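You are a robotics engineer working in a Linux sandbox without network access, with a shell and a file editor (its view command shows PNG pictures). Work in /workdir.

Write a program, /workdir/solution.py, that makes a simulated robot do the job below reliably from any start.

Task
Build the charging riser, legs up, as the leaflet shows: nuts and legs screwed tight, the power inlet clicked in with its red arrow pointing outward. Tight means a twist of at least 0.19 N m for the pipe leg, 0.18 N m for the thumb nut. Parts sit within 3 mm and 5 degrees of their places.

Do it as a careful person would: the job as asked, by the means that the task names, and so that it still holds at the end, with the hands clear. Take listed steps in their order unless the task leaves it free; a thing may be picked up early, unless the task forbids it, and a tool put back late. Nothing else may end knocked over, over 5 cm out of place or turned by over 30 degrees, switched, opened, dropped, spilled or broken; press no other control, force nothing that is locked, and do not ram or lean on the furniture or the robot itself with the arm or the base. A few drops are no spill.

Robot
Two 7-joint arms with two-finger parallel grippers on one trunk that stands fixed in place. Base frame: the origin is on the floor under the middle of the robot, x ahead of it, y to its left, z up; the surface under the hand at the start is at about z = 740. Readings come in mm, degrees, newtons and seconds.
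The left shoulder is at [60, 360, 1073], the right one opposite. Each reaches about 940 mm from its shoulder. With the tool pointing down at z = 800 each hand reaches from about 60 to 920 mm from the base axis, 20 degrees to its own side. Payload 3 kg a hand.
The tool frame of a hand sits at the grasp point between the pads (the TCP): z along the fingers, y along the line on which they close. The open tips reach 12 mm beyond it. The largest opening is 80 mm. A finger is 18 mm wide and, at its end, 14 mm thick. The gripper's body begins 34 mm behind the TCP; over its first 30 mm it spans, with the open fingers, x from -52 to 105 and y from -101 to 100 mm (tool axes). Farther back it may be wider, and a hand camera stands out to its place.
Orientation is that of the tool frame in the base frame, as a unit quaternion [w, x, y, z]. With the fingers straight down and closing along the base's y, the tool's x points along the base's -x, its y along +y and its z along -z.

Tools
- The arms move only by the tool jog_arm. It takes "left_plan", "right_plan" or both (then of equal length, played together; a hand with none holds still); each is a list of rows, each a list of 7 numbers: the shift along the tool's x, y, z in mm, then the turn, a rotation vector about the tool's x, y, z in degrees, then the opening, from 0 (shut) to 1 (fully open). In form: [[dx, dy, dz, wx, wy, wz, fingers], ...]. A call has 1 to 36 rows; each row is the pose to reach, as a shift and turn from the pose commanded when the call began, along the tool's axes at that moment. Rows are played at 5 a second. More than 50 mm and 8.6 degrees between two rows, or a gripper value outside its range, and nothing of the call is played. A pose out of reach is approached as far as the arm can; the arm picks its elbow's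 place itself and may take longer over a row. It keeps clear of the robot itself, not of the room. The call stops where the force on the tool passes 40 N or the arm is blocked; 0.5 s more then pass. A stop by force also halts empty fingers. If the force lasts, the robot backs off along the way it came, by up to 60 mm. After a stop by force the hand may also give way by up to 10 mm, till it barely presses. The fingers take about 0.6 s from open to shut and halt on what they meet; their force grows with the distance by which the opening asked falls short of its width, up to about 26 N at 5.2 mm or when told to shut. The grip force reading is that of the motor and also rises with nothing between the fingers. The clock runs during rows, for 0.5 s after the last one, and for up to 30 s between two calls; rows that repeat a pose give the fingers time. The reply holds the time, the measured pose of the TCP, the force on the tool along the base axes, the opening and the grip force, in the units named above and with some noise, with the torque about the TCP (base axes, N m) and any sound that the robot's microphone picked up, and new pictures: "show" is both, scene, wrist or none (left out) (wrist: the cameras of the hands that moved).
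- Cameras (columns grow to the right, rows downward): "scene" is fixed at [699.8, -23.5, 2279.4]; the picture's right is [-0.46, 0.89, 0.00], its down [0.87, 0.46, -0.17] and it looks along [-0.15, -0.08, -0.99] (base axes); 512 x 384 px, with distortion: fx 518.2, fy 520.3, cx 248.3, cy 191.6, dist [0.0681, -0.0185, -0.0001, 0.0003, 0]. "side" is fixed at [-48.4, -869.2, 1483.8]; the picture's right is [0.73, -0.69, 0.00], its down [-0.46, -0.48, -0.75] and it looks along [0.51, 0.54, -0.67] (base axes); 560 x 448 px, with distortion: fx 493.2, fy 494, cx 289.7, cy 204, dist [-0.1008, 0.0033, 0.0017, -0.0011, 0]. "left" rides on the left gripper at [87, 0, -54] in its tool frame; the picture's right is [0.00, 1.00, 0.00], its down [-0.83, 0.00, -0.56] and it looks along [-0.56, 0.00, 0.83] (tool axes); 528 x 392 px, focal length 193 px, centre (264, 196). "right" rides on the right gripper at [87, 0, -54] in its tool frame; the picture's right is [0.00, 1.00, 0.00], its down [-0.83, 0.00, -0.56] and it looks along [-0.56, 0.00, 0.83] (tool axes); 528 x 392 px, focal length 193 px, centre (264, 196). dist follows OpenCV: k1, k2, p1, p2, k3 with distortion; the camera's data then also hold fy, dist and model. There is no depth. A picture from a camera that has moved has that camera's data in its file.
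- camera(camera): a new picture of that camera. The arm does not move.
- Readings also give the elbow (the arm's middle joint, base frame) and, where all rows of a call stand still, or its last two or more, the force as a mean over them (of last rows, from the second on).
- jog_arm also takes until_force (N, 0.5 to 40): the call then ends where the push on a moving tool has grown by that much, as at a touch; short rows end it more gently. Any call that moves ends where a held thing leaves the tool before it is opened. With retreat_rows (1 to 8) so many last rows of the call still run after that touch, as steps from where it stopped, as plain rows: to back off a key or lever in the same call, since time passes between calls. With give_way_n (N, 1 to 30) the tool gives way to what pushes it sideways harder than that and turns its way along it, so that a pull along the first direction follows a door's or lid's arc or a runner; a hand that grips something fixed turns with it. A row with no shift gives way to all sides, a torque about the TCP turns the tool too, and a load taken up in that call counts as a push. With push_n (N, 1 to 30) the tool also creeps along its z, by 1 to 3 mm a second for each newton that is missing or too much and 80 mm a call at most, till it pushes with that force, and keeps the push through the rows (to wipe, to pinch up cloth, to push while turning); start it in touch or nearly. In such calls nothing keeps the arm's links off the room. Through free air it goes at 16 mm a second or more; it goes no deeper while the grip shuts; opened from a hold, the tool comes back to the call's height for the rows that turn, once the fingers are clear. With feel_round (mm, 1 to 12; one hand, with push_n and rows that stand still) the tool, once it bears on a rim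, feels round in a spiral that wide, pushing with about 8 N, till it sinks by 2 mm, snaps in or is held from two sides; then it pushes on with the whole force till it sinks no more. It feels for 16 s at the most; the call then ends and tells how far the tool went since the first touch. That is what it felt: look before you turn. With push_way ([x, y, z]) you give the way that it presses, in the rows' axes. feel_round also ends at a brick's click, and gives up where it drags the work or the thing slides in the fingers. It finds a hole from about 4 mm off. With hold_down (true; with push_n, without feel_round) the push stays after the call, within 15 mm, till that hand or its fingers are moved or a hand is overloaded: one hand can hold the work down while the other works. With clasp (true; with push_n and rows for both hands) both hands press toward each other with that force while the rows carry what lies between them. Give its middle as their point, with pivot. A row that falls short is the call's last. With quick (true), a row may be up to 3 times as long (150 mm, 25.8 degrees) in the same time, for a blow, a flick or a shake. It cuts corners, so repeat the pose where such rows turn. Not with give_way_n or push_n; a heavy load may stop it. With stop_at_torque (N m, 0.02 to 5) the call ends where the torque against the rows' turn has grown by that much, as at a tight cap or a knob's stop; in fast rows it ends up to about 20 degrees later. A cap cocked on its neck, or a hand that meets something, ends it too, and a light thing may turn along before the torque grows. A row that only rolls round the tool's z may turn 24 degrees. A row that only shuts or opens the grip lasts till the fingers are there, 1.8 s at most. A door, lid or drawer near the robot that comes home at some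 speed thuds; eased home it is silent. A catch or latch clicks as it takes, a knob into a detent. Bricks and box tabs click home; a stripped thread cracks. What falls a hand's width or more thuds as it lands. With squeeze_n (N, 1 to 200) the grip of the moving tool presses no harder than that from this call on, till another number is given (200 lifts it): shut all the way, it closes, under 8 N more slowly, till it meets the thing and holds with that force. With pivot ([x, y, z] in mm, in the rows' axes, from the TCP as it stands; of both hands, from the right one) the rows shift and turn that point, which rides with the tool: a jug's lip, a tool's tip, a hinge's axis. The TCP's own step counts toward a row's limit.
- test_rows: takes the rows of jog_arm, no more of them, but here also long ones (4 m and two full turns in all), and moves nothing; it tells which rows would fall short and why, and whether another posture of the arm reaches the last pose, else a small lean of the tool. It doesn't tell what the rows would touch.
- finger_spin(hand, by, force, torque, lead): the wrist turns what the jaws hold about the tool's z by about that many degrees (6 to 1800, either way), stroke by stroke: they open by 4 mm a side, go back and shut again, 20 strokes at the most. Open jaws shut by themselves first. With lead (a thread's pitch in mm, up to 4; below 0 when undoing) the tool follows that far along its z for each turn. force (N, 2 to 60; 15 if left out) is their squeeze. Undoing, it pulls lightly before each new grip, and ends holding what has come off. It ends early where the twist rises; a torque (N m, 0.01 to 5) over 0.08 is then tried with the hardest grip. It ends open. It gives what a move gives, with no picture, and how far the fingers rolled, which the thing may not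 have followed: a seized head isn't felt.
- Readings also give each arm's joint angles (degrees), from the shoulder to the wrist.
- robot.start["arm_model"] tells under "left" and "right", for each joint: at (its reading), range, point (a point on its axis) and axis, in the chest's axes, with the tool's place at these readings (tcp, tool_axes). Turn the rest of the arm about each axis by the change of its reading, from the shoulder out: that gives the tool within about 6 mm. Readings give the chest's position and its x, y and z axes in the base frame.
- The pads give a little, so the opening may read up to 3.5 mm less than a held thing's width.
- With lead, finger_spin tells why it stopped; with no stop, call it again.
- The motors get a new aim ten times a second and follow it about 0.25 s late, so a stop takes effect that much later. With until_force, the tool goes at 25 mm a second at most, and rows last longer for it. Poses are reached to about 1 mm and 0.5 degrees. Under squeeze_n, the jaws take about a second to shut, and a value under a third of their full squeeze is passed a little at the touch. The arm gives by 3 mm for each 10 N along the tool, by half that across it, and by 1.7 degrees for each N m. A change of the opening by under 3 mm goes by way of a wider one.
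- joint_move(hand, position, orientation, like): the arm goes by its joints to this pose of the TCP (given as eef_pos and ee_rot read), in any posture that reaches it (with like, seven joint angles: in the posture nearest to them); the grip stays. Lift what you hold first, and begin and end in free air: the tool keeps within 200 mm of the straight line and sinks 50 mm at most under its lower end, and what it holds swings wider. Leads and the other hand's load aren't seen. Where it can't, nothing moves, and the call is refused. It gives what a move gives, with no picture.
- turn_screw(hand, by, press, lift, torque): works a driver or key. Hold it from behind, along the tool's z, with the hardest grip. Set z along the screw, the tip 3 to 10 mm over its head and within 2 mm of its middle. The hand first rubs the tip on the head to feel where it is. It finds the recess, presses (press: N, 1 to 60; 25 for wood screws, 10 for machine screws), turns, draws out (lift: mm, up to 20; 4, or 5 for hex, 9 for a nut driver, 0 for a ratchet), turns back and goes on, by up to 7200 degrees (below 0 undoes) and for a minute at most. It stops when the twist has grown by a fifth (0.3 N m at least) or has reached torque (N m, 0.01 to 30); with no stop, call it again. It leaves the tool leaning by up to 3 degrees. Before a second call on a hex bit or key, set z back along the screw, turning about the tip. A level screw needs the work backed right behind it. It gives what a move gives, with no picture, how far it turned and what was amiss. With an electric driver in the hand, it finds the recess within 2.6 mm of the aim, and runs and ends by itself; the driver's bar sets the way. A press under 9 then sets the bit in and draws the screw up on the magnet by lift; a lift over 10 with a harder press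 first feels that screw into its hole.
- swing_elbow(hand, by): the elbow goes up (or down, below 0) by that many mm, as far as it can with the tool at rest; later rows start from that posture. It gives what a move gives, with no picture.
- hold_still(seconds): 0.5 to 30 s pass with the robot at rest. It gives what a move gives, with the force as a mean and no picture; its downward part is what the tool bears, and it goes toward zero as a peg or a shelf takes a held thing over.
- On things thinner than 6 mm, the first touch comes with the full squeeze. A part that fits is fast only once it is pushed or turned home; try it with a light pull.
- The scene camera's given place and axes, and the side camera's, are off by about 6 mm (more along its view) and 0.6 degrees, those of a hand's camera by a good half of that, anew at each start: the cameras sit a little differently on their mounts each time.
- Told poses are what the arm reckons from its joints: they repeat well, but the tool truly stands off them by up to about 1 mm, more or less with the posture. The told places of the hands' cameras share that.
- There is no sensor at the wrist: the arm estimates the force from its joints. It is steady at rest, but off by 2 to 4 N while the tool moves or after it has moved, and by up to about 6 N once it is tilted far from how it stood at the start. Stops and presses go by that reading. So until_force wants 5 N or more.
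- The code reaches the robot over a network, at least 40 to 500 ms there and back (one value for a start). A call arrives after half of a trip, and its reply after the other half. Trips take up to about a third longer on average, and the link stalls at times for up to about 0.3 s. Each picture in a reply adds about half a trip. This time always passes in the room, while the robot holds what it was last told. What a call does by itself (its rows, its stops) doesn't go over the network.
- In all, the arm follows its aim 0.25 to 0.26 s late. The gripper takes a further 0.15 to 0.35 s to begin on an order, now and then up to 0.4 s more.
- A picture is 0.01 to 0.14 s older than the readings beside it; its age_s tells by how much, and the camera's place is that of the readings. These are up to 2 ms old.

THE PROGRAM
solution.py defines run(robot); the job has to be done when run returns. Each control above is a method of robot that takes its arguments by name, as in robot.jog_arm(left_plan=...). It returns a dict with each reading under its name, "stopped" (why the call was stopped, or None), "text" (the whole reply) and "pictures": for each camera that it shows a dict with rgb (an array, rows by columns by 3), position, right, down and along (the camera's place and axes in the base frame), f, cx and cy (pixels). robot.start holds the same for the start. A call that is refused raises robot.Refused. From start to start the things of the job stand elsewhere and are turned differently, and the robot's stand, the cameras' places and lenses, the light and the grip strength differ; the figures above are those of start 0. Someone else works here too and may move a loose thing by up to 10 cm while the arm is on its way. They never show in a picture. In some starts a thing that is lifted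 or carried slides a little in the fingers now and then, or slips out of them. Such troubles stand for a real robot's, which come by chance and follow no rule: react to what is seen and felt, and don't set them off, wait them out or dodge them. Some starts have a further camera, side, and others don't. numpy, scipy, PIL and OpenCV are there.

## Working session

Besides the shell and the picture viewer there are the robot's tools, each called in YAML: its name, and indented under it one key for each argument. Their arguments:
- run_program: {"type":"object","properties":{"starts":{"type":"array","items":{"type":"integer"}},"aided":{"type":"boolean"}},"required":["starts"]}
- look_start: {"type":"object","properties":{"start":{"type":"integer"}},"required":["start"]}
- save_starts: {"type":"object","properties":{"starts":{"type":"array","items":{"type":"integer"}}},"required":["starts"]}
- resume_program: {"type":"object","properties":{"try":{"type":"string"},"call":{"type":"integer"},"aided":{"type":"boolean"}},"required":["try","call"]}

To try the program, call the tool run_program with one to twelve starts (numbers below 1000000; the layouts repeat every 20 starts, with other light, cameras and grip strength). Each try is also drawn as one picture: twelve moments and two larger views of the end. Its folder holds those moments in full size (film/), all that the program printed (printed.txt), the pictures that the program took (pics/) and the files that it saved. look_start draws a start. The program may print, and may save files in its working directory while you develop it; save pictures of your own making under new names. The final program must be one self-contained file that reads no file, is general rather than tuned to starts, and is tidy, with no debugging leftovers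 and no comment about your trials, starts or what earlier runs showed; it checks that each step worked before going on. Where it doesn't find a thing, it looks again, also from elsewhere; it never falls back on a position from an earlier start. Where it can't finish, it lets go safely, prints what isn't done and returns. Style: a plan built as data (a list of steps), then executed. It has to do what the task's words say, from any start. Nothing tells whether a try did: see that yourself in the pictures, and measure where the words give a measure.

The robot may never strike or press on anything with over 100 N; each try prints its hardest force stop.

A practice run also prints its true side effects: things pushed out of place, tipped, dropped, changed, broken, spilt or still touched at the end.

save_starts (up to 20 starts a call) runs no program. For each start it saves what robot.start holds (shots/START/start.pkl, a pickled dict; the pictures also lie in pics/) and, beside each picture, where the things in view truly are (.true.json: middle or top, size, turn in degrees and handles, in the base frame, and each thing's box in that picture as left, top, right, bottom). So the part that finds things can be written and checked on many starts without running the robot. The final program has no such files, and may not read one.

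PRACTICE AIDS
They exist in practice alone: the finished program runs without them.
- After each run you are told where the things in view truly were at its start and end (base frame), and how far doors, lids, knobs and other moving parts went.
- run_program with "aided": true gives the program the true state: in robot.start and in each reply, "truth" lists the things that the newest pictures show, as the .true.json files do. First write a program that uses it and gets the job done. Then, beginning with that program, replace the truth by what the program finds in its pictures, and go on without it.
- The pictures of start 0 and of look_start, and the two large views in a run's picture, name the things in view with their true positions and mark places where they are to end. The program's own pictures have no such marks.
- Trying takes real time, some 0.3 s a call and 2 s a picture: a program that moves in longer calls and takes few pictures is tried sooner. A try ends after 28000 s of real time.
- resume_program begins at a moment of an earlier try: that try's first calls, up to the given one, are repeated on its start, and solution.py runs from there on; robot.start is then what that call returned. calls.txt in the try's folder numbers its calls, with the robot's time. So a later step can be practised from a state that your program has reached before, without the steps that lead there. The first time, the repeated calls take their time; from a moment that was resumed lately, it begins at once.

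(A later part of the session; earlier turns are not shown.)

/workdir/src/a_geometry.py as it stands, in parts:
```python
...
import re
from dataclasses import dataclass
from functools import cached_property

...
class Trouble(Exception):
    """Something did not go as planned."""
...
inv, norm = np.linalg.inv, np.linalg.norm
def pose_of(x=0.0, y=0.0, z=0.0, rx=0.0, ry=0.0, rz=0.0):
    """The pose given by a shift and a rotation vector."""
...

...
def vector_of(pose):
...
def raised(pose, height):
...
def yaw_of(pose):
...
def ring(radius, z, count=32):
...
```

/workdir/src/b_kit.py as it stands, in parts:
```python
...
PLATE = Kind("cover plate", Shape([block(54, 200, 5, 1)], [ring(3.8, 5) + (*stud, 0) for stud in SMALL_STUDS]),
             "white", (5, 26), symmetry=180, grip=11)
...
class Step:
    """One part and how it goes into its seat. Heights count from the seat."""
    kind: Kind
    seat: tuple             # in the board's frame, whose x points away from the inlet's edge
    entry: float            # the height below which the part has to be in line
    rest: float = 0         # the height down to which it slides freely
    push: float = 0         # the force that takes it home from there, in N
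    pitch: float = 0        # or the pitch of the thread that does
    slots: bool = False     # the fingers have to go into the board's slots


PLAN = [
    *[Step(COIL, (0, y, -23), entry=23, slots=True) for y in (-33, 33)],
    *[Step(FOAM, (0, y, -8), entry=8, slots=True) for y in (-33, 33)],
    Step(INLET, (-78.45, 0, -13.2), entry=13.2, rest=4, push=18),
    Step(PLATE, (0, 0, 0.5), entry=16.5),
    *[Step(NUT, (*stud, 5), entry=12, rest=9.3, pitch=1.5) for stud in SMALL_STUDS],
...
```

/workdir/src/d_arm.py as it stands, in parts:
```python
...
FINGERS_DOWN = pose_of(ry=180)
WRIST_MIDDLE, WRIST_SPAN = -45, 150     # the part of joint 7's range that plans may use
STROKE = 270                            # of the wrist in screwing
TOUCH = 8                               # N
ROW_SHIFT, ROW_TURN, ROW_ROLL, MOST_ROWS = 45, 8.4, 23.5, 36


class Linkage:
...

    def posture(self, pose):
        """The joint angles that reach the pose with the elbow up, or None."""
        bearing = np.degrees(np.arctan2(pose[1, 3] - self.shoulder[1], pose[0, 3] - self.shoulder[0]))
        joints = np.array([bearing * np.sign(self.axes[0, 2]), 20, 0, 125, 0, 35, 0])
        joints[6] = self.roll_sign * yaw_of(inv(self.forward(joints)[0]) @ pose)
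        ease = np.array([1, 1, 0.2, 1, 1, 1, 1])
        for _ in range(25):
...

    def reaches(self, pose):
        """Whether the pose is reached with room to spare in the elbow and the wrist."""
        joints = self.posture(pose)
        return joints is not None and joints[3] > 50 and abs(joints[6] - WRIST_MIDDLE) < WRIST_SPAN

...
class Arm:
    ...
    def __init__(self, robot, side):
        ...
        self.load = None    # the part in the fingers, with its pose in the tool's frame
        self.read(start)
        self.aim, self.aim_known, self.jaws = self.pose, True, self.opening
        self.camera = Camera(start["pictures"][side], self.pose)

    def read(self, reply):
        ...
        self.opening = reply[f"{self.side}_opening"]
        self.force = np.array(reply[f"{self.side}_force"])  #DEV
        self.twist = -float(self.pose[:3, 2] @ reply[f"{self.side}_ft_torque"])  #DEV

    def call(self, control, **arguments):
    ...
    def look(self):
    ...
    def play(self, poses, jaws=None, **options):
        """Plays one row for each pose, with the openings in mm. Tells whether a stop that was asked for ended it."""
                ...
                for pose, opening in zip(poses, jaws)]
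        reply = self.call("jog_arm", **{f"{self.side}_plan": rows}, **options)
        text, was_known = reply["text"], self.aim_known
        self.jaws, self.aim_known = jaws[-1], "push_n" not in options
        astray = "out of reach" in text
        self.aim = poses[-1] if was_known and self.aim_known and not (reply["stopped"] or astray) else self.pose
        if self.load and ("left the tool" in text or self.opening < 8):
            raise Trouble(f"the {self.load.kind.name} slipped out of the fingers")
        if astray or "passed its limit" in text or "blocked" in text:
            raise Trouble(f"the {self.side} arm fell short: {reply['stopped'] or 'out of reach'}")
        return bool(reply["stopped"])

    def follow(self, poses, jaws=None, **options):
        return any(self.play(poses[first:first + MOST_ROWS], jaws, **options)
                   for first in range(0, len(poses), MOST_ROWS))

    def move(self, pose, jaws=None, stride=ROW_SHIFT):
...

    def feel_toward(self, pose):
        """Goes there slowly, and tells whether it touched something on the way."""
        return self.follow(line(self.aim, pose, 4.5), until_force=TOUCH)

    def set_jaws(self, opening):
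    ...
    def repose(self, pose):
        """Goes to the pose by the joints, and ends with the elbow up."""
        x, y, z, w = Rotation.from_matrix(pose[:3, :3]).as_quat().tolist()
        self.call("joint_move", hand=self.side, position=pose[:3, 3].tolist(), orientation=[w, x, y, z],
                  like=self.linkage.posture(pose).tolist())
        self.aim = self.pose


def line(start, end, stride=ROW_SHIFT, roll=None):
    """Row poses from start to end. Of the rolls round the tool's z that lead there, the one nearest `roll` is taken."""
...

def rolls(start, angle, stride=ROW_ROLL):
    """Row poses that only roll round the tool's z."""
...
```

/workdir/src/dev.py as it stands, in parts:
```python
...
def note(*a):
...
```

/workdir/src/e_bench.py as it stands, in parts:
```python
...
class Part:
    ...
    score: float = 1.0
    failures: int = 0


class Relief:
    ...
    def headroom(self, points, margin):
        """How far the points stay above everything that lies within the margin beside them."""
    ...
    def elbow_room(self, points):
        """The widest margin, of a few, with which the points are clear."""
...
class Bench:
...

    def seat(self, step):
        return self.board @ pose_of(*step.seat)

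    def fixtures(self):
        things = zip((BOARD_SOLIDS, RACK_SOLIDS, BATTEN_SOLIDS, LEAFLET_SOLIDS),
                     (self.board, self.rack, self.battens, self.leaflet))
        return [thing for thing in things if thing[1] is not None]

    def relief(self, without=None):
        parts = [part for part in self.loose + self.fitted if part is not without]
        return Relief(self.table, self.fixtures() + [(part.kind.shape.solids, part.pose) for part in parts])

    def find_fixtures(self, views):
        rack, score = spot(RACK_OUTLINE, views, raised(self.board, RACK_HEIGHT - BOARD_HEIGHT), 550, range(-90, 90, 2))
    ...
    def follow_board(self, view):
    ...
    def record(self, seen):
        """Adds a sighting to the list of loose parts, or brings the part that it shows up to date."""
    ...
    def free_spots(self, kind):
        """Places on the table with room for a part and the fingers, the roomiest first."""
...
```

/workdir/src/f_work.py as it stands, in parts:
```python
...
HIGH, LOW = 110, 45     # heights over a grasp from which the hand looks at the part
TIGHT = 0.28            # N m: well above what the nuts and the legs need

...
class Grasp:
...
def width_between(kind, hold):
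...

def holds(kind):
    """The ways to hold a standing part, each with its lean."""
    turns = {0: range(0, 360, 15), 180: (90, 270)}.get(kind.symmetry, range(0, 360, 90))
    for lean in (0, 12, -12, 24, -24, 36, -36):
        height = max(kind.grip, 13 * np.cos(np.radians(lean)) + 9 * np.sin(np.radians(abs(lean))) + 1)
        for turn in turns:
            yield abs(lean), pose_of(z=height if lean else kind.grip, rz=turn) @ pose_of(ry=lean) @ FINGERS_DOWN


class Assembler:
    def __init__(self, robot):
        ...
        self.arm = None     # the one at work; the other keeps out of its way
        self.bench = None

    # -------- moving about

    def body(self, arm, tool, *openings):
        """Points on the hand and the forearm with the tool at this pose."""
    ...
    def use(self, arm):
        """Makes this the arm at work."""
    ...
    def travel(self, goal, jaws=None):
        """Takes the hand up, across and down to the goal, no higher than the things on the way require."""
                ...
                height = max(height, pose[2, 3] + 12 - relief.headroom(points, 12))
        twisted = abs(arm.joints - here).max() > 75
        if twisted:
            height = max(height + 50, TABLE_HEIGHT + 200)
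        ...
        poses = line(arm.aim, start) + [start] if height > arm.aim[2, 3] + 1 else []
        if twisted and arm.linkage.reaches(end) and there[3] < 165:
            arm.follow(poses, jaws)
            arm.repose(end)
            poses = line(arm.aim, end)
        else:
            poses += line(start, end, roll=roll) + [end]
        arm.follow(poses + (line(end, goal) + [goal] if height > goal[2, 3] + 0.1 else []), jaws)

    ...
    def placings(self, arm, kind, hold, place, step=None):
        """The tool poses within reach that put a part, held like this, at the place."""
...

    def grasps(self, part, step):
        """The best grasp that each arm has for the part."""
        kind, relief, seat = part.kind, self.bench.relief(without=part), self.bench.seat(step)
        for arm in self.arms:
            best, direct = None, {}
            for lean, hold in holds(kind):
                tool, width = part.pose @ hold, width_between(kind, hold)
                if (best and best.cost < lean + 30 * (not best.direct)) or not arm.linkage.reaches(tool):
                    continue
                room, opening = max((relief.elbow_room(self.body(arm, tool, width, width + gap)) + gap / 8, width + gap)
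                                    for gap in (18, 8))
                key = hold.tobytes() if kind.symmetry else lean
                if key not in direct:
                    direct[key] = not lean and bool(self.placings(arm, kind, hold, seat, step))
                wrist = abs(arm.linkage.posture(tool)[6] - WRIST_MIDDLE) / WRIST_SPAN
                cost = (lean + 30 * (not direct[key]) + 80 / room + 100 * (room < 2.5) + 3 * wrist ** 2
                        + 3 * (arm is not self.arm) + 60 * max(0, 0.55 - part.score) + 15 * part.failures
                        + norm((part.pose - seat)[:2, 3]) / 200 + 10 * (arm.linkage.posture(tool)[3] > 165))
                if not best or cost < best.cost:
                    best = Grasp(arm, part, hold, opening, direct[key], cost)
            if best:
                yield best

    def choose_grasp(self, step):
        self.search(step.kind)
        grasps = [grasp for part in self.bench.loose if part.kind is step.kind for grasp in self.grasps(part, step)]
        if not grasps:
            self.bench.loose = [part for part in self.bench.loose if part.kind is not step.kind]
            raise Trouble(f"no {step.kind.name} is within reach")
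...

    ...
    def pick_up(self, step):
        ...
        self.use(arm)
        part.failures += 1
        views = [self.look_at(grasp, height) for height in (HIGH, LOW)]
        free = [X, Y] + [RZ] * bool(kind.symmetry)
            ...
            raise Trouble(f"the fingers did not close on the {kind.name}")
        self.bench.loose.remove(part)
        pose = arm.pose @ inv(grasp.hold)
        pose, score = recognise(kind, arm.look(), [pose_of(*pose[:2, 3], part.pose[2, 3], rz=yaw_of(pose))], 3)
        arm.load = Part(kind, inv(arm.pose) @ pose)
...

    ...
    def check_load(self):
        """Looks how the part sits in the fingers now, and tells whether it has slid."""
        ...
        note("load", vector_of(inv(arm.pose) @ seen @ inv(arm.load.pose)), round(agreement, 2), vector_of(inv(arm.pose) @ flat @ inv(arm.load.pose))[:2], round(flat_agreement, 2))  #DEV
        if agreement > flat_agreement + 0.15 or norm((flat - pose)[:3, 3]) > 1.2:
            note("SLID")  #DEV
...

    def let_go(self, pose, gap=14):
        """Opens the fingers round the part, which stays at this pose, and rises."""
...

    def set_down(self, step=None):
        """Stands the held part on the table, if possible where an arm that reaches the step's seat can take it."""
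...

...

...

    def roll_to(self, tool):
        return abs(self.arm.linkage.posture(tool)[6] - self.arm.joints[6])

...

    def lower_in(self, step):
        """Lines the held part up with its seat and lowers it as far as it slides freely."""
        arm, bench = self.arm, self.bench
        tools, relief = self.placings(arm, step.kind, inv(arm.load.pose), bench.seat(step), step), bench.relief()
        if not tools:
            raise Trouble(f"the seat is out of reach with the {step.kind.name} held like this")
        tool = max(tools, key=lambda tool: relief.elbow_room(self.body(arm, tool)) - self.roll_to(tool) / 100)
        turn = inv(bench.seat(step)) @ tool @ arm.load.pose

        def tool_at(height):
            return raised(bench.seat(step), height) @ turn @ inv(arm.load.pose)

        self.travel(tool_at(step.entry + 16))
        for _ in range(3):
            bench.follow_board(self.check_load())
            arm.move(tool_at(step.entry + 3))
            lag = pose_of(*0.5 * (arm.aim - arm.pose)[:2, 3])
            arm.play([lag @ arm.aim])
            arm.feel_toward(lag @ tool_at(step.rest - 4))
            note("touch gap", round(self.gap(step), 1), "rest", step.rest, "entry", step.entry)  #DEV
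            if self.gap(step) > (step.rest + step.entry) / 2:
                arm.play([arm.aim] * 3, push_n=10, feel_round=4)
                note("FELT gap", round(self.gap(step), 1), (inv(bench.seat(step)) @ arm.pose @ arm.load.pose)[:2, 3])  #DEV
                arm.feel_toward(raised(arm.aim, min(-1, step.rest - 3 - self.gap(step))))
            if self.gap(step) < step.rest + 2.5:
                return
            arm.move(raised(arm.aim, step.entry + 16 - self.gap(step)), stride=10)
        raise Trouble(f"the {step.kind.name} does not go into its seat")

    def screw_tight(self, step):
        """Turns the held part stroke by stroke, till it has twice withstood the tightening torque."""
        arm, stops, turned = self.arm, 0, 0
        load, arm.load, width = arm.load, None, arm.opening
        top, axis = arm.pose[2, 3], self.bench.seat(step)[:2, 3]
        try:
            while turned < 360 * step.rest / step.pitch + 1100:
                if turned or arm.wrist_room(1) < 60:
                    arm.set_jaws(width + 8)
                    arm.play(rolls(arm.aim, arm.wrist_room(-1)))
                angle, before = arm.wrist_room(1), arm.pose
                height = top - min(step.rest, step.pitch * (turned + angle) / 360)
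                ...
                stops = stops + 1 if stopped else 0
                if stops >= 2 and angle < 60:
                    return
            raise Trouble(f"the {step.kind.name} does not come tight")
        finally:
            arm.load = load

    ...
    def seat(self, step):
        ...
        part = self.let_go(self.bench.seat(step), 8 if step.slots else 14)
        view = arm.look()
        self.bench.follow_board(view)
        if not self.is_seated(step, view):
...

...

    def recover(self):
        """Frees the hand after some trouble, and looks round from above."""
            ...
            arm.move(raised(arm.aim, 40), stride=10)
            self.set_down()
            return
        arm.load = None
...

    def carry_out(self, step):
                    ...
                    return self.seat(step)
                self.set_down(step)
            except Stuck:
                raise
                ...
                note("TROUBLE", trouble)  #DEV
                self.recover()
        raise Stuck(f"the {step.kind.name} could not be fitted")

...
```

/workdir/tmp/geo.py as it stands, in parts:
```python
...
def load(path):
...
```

View /workdir/tmp/o.png

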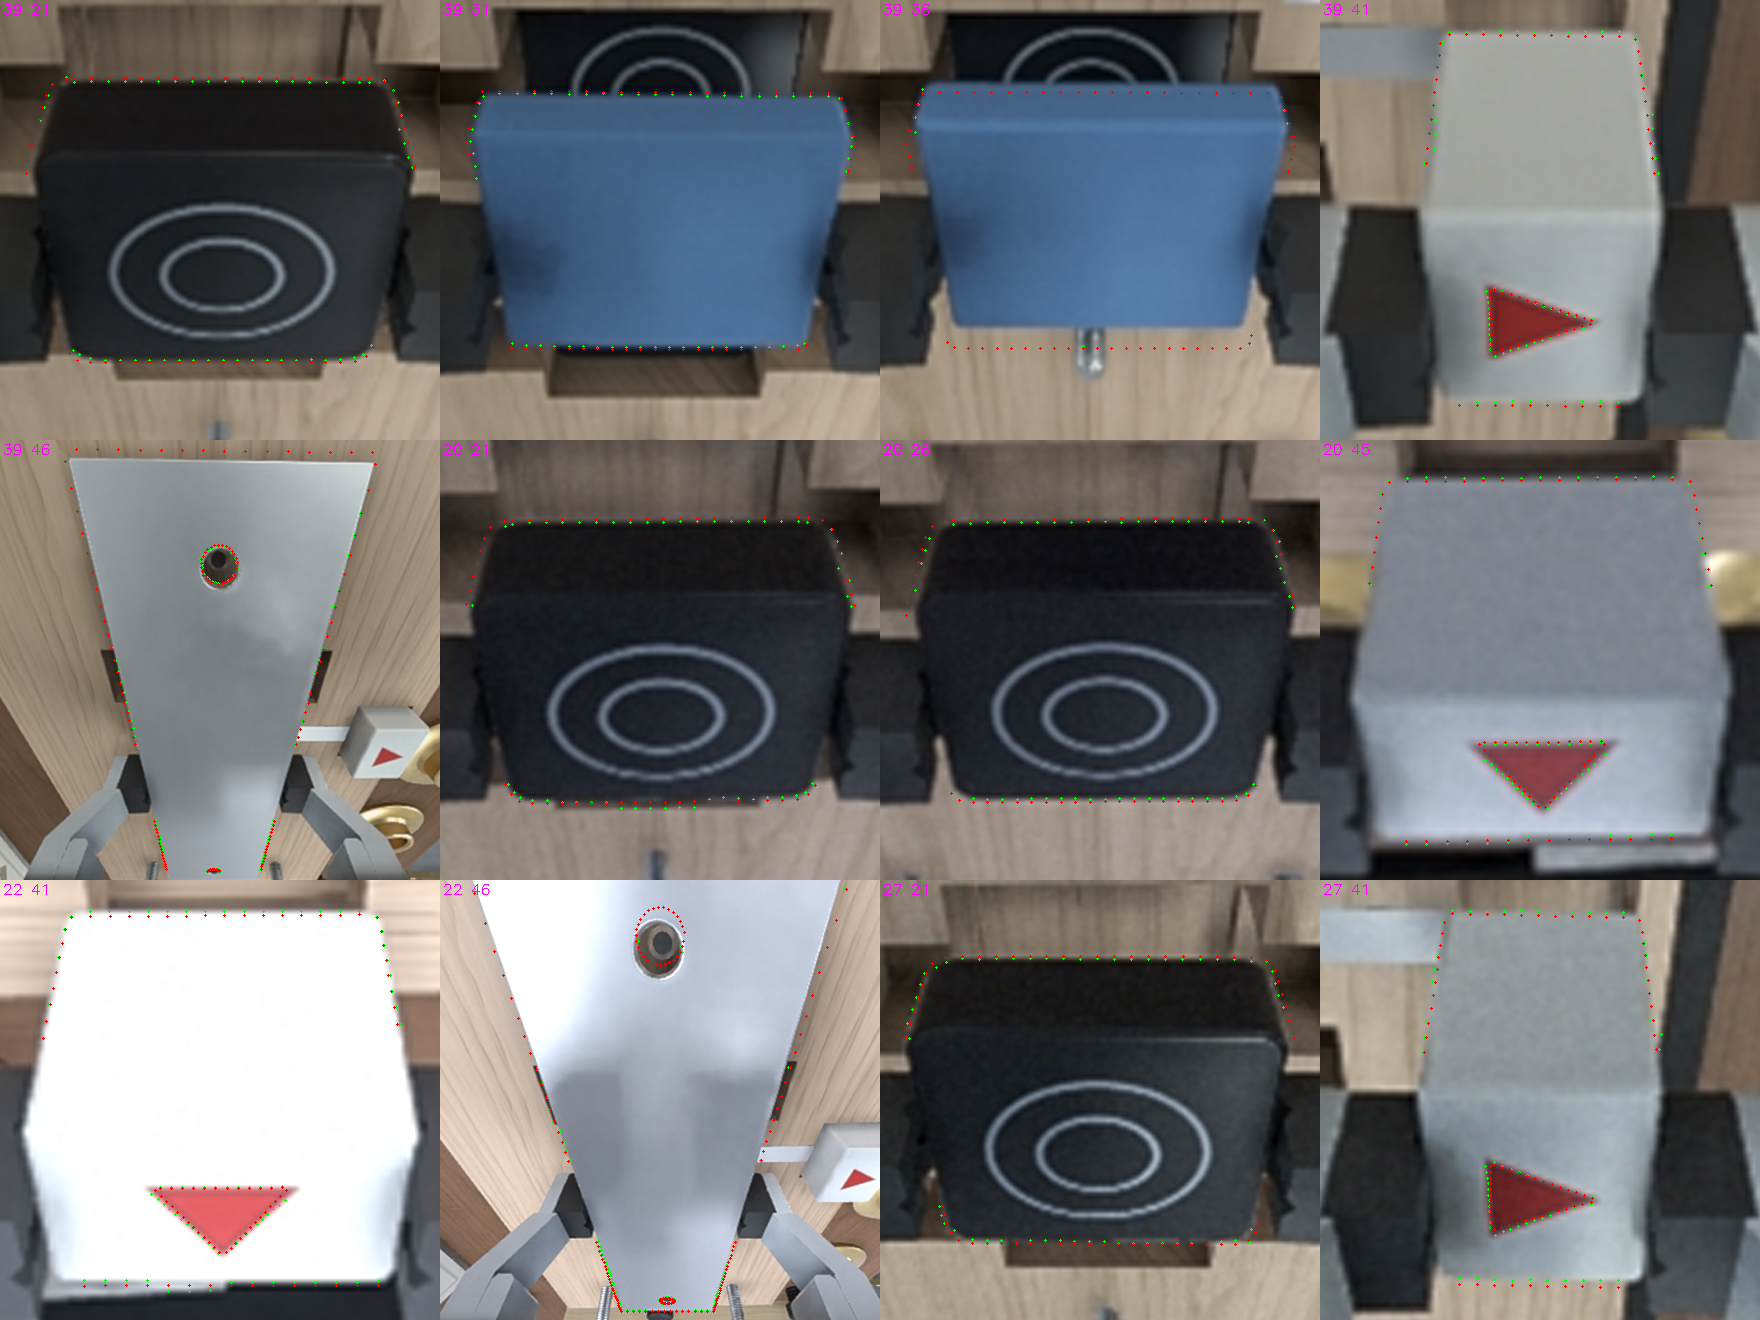

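```bash
cd /workdir && python - <<'EOF'
import re
def sub(path, old, new, count=1):
    s=open(path).read()
    assert old in s, (path, old[:60])
    open(path,'w').write(s.replace(old,new,count))
A='src/d_arm.py'
sub(A,'''TOUCH = 8                               # N
''','''TOUCH = 8                               # N
TIPS = 13                               # how far the fingers reach beyond the grasp point
''')
sub(A,'''        bearing = np.degrees(np.arctan2(pose[1, 3] - self.shoulder[1], pose[0, 3] - self.shoulder[0]))
        joints = np.array([bearing * np.sign(self.axes[0, 2]), 20, 0, 125, 0, 35, 0])
''','''        joints = np.array([self.bearing(pose) * np.sign(self.axes[0, 2]), 20, 0, 125, 0, 35, 0])
''')
sub(A,'''    def posture(self, pose):
''','''    def bearing(self, pose):
        return np.degrees(np.arctan2(pose[1, 3] - self.shoulder[1], pose[0, 3] - self.shoulder[0]))

    def posture(self, pose):
''')
sub(A,"joints is not None and joints[3] > 50 and","joints is not None and 50 < joints[3] < 168 and")
sub(A,'''        self.read(start)
        self.aim, self.aim_known, self.jaws = self.pose, True, self.opening
''','''        self.sounds = []
        self.read(start)
        self.aim, self.jaws = self.pose, self.opening
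''')
sub(A,'''        self.force = np.array''','''        self.sounds += re.findall(r"\\w+", str(reply.get("heard", "")))
        self.force = np.array''')
s=open(A).read()
i,j=s.index('        reply = self.call("jog_arm"'),s.index('    def follow(')
s=s[:i]+'''        reply = self.call("jog_arm", **{f"{self.side}_plan": rows}, **options)
        text, stopped = reply["text"], reply["stopped"]
        if "on the row's line" in text:
            self.aim = nearest_on([self.aim, *poses], self.pose)
        elif stopped or "out of reach" in text or norm((poses[-1] - self.pose)[:3, 3]) > 4:
            self.aim = self.pose
        else:
            self.aim = poses[-1] @ pose_of(*0.1 * vector_of(inv(poses[-1]) @ self.pose))
        if self.load and ("left the tool" in text or self.opening < 8):
            raise Trouble(f"the {self.load.kind.name} slipped out of the fingers")
        if "out of reach" in text or (stopped and not options) or "blocked" in text:
            raise Trouble(f"the {self.side} arm fell short: {stopped or 'out of reach'}")
        return bool(stopped)

'''+s[j:]
open(A,'w').write(s)
sub(A,'''    def feel_toward(self, pose):
        """Goes there slowly, and tells whether it touched something on the way."""
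        return self.follow(line(self.aim, pose, 4.5), until_force=TOUCH)
''','''    def feel_toward(self, pose, force=TOUCH):
        """Goes there slowly, and tells whether something withstood that force on the way."""
        return self.follow(line(self.aim, pose, 2.5 if force <= TOUCH else 1), until_force=force)
''')
sub(A,'''        """Goes to the pose by the joints, and ends with the elbow up."""
        x, y, z, w = Rotation.from_matrix(pose[:3, :3]).as_quat().tolist()
        self.call("joint_move", hand=self.side, position=pose[:3, 3].tolist(), orientation=[w, x, y, z],
                  like=self.linkage.posture(pose).tolist())
        self.aim = self.pose
''','''        """Goes to the pose by the joints, to end with the elbow up. Tells whether there was a way."""
        x, y, z, w = Rotation.from_matrix(pose[:3, :3]).as_quat().tolist()
        try:
            self.call("joint_move", hand=self.side, position=pose[:3, 3].tolist(), orientation=[w, x, y, z],
                      like=self.linkage.posture(pose).tolist())
        except Trouble:
            return False
        self.aim = self.pose
        return True
''')
sub(A,'''def rolls(start''','''def nearest_on(poses, pose):
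    """The place on a path of row poses that comes nearest to the pose."""
    path = [start @ pose_of(*part * vector_of(inv(start) @ end))
            for start, end in zip(poses, poses[1:]) for part in np.linspace(0, 1, 25)]
    return min(path, key=lambda place: norm((place - pose) * (50, 50, 50, 1)))


def rolls(start''')

K='src/b_kit.py'
sub(K,'''    slots: bool = False     # the fingers have to go into the board's slots
''','''    slots: bool = False     # the fingers have to go into the board's slots
    clicks: bool = False
''')
sub(K,"entry=13.2, rest=4, push=18),","entry=13.2, rest=4, push=16, clicks=True),")
sub(K,"Step(PLATE, (0, 0, 0.5), entry=16.5),","Step(PLATE, (0, 0, 0.5), entry=16.5, rest=2),")

W='src/f_work.py'
sub(W,'''TIGHT = 0.28 ''','''PRESS = 27              # N, with the fingertips
PROBES = [(0, 0, 0), *ring(1.1, 0, 6), *ring(2.2, 0, 10)]     # shifts with which a seat is felt for
TIGHT = 0.28 ''')
sub(W,'''    """The ways to hold a standing part, each with its lean."""
    turns = {0: range(0, 360, 15), 180: (90, 270)}.get(kind.symmetry, range(0, 360, 90))
    for lean in (0, 12, -12, 24, -24, 36, -36):
        height = max(kind.grip, 13 * np.cos(np.radians(lean)) + 9 * np.sin(np.radians(abs(lean))) + 1)
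        for turn in turns:
            yield abs(lean), pose_of(z=height if lean else kind.grip, rz=turn) @ pose_of(ry=lean) @ FINGERS_DOWN
''','''    """The ways to hold a part that stands so high over the table, each with its lean."""
    turns = {0: range(0, 360, 15), 180: (90, 270)}.get(kind.symmetry, range(0, 360, 90))
    for lean in (0, 12, -12, 24, -24, 36, -36):
        tips = TIPS * np.cos(np.radians(lean)) + 9 * np.sin(np.radians(abs(lean)))
        for turn in turns:
            yield abs(lean), pose_of(z=max(kind.grip, tips + 1.5 - height), rz=turn) @ pose_of(ry=lean) @ FINGERS_DOWN
''')
sub(W,"def holds(kind):","def holds(kind, height):")
sub(W,"for lean, hold in holds(kind):","for lean, hold in holds(kind, part.pose[2, 3] - self.bench.table):")
sub(W,'''        twisted = abs(arm.joints - here).max() > 75
''','''        twisted = abs(arm.joints - here).max() > 75 and norm((goal - arm.aim)[:2, 3]) > 60 and not arm.load
''')
sub(W,'''        if twisted and arm.linkage.reaches(end) and there[3] < 165:
            arm.follow(poses, jaws)
            arm.repose(end)
            poses = line(arm.aim, end)
        else:
            poses += line(start, end, roll=roll) + [end]
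''','''        if twisted and arm.linkage.reaches(end):
            arm.follow(poses, jaws)
            poses, roll, start = [], (0 if arm.repose(end) else roll), arm.aim
        poses += line(start, end, roll=roll) + [end]
''')
s=open(W).read()
i,j=s.index('    def grasps(self'),s.index('    def choose_grasp(')
s=s[:i]+'''    def grasps(self, part, step):
        """The best grasp that each arm has for the part."""
        kind, relief, seat = part.kind, self.bench.relief(without=part), self.bench.seat(step)
        for arm in self.arms:
            best, direct, linkage = None, {}, arm.linkage
            for lean, hold in holds(kind, part.pose[2, 3] - self.bench.table):
                tool, width = part.pose @ hold, width_between(kind, hold)
                if best and best.cost < lean + 30 * bool(lean):
                    break
                if not (linkage.reaches(tool) and linkage.reaches(raised(tool, HIGH))):
                    continue
                room, opening = max((relief.elbow_room(self.body(arm, tool, width, width + gap)) + gap / 8, width + gap)
                                    for gap in (18, 8))
                key = hold.tobytes() if kind.symmetry else lean
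                if key not in direct:
                    direct[key] = not lean and bool(self.placings(arm, kind, hold, seat, step))
                wrist = abs(linkage.posture(tool)[6] - WRIST_MIDDLE) / WRIST_SPAN
                failures = sum(1 + 2 * (other.arm is arm) + 2 * np.allclose(other.hold, hold, atol=0.1)
                               for other in part.failed)
                cost = (lean + 30 * (not direct[key]) + 80 / room + 100 * (room < 2.5) + 3 * wrist ** 2 + 8 * failures
                        + 3 * (arm is not self.arm) + 20 * (linkage.bearing(tool) * arm.outward < -60)
                        + 60 * max(0, 0.55 - part.score) + norm((part.pose - seat)[:2, 3]) / 200)
                if not best or cost < best.cost:
                    best = Grasp(arm, part, hold, opening, direct[key], cost)
            if best:
                yield best

'''+s[j:]
i,j=s.index('    def set_down(self'),s.index('    def roll_to(')
s=s[:i]+'''    def resting_place(self, step):
        """A pose for the held part on the table, if possible one from which it can be taken straight to its seat."""
        arm, kind, relief = self.arm, self.arm.load.kind, self.bench.relief()
        upright = pose_of(z=kind.grip) @ FINGERS_DOWN
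        takers = [other for other in self.arms if self.placings(other, kind, upright, self.bench.seat(step))]
        users = [arm] + takers[:1] * (arm not in takers)

        def cost(spot):
            place, room = spot
            strain = sum(max(0, abs(norm((place - user.linkage.shoulder)[:2]) - 560) - 170) for user in users)
            walled = relief.headroom(ring(110, 45) + place, 20) < 0
            return 2 * strain + 40 * walled + 3000 / min(room, 45) + norm(place - arm.pose[:3, 3]) / 10

        tried, found = [], []
        for place, _ in sorted(self.bench.free_spots(kind), key=cost):
            if len(tried) == 12 or any(norm(place - other) < 45 for other in tried):
                continue
            tried.append(place)
            tools = self.placings(arm, kind, inv(arm.load.pose), pose_of(*place))
            rooms = [relief.elbow_room(self.body(arm, raised(tool, 3), arm.opening, arm.opening + 14))
                     - self.roll_to(tool) / 100 for tool in tools]
            if tools and max(rooms) > 8:
                found.append(tools[np.argmax(rooms)] @ arm.load.pose)
                if any(grasp.direct and grasp.cost < 25 for grasp in self.grasps(Part(kind, found[-1]), step)):
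                    return found[-1]
        return found[0] if found else self.taken_from

    def set_down(self, step):
        arm, target = self.arm, self.resting_place(step)
        note("set down", vector_of(target))  #DEV
        self.travel(raised(target, 18) @ inv(arm.load.pose))
        self.check_load()
        arm.play(line(arm.aim, raised(target, 8) @ inv(arm.load.pose)))
        arm.feel_toward(raised(target, -4) @ inv(arm.load.pose))
        self.bench.record(self.let_go(target))

'''+s[j:]
i,j=s.index('    def lower_in(self'),s.index('    def screw_tight(')
s=s[:i]+'''    def lower_in(self, step):
        """Lines the held part up with its seat and lowers it as far as it slides freely."""
        arm, bench = self.arm, self.bench
        tools, relief = self.placings(arm, step.kind, inv(arm.load.pose), bench.seat(step), step), bench.relief()
        if not tools:
            raise Trouble(f"the seat is out of reach with the {step.kind.name} held like this")

        def worth(tool):
            wound_up = arm.linkage.roll_sign * (arm.linkage.posture(tool)[6] - WRIST_MIDDLE) < 0
            return relief.elbow_room(self.body(arm, tool)) + 3 * bool(step.pitch and wound_up) - self.roll_to(tool) / 100

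        turn = inv(bench.seat(step)) @ max(tools, key=worth) @ arm.load.pose

        def tool_at(height, shift=()):
            return pose_of(*shift) @ raised(bench.seat(step), height) @ turn @ inv(arm.load.pose)

        for shifts in (PROBES[:7], PROBES):
            self.travel(tool_at(step.entry + 16))
            bench.follow_board(self.check_load())
            for shift in shifts:
                arm.move(tool_at(step.entry + 3, shift), stride=8)
                arm.feel_toward(tool_at(step.rest - 4, shift))
                note("touch gap", round(self.gap(step), 1), "rest", step.rest, "entry", step.entry, np.round(shift, 1))  #DEV
                if self.gap(step) < min(step.rest + 2.5, (step.rest + step.entry) / 2):
                    return
                arm.move(tool_at(step.entry + 3, shift), stride=8)
        raise Trouble(f"the {step.kind.name} does not go into its seat")

    def press_home(self, step):
        """Presses on the part with shut fingers till it is down and, if it clicks, has clicked."""
        arm, top = self.arm, raised(self.bench.seat(step), step.kind.height)
        home = pose_of(*top[:2, 3], top[2, 3] + TIPS, rz=yaw_of(arm.aim @ FINGERS_DOWN)) @ FINGERS_DOWN
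        arm.move(raised(home, step.entry + 25), 0)
        arm.move(raised(home, step.entry + 3))
        arm.feel_toward(raised(home, -3))
        for _ in range(4):
            arm.feel_toward(raised(home, -12), PRESS)
            gap = (arm.pose - home)[2, 3]
            note("pressed gap", round(gap, 1), arm.sounds)  #DEV
            is_home = abs(gap) < 1.5 and not (step.clicks and arm.sounds[-1:] not in (["snap"], ["click"]))
            if is_home:
                break
        arm.move(raised(home, LOW))
        arm.set_jaws(60)
        return is_home

'''+s[j:]
i,j=s.index('    def seat(self, step)'),s.index('        view = arm.look()\n        self.bench.follow_board(view)')
s=s[:i]+'''    def seat(self, step):
        arm = self.arm
        self.lower_in(step)
        if step.push:
            arm.feel_toward(raised(arm.aim, -self.gap(step) - 6), step.push)
            note("pushed gap", round(self.gap(step), 1))  #DEV
        if step.pitch:
            self.screw_tight(step)
        part = self.let_go(self.bench.seat(step), 8 if step.slots else 14)
        if step.push and not self.press_home(step):
            note("NOT HOME")  #DEV
            print(f"The {step.kind.name} may not be quite home.")
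'''+s[j:]
open(W,'w').write(s)
sub(W,"        part.failures += 1\n","        part.failed.append(grasp)\n")
sub(W,'''        self.bench.loose.remove(part)
        pose = arm.pose''','''        self.bench.loose.remove(part)
        self.taken_from = part.pose
        pose = arm.pose''')
sub(W,'''        self.bench = None

''','''        self.bench = None
        self.taken_from = None

''')
sub(W,"    def recover(self):","    def recover(self, step):")
sub(W,"            self.set_down()\n","            self.set_down(step)\n")
sub(W,"                self.recover()\n        raise","                self.recover(step)\n        raise")
sub(W,"            self.recover()\n        self.use(None)","            self.recover(PLAN[len(self.bench.fitted)])\n        self.use(None)")
sub(W,'''                if stops >= 2 and angle < 60:
                    return
''','''                if stops >= 2 and angle < 60:
                    arm.play(rolls(arm.aim, 16, 4)); arm.play([arm.aim] * 3)  #DEV
                    return
''')
sub(W,'''        if agreement > flat_agreement + 0.15 or norm((flat - pose)[:3, 3]) > 1.2:''','''        if flat_agreement < 0.6 * agreement or norm((flat - pose)[:3, 3]) > 1.2 or arm.load.kind is PLATE:''')
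B='src/e_bench.py'
sub(B,"    failures: int = 0\n","    failed: list = field(default_factory=list)     # the grasps that were tried on it\n")
sub('src/a_geometry.py',"import dataclass\n","import dataclass, field\n")
EOF
python build.py && cat tmp/t9.py && cd tmp && python t9.py 37 35 | cut -c1-200
```

```text
1248 lines
from t3 import *
from truth import things
from collections import Counter
for s in map(int,sys.argv[1:]):
    o=load8(s);V=o['left'][1]+o['right'][1];t=time.time()
    b=Bench(o['right'][0]);b.find_fixtures(V)
    for v in V: b.notice(v)
    print(s,'%.1fs'%(time.time()-t),{k:[round(float(p.score),2) for p in b.loose if p.kind.name==k] for k in KINDS})
    class R: start=pickle.load(open(f'../shots/{s-20}/start.pkl','rb'))
    A=Assembler(R);A.bench=b;out=[];t=time.time()
    print([(vector_of(inv(b.board)@p.pose)[:2].round(),p.pose[:2,3].round()) for p in b.loose if p.kind is NUT])
    for st in PLAN:
        if not any(p.kind is st.kind for p in b.loose): out.append('NONE');continue
        g=A.choose_grasp(st);A.arm=g.arm;b.loose.remove(g.part);b.fitted.append(Part(st.kind,b.seat(st)))
        out.append('%s%s%s:%d'%(g.arm.side[0],'' if g.direct else '*','L%d'%(180.5-tilt_of(g.tool)) if tilt_of(g.tool)<175 else '',g.cost))
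    print('    ',*out,'%.1fs'%(time.time()-t),len(b.free_spots(NUT)))
37 9.9s {'coil unit': [0.81, 0.72], 'foam pad': [0.91, 0.89], 'power inlet': [0.76], 'cover plate': [0.79], 'thumb nut': [0.84, 0.82], 'flange': [0.84, 0.77, 0.71, 0.7], 'pipe leg': [0.88, 0.78, 0.79,
[(array([260., 229.]), array([908., 220.])), (array([-35., 483.]), array([639., 503.]))]
     r:8 r:6 r:6 r:10 r:6 r:5 l:11 l*L36:203 l:4 l:4 l:4 l:4 l:6 l:6 l:4 l:4 l:6 l:7 l*L12:46 l*L36:76 32.1s 737
35 9.3s {'coil unit': [0.88, 0.78], 'foam pad': [0.91, 0.59], 'power inlet': [0.73], 'cover plate': [0.65], 'thumb nut': [0.94, 0.71], 'flange': [0.88, 0.67, 0.74, 0.63], 'pipe leg': [0.87, 0.75, 0.82
[(array([ 55., 269.]), array([609., 230.])), (array([-121.,  274.]), array([435., 253.]))]
     r:8 r*L24:60 r:5 r:9 r:6 r:5 r:7 l:9 l:4 l:5 l:4 l:25 l:6 l:6 l:4 l:4 l:5 l:5 l:5 l:5 23.1s 591
```

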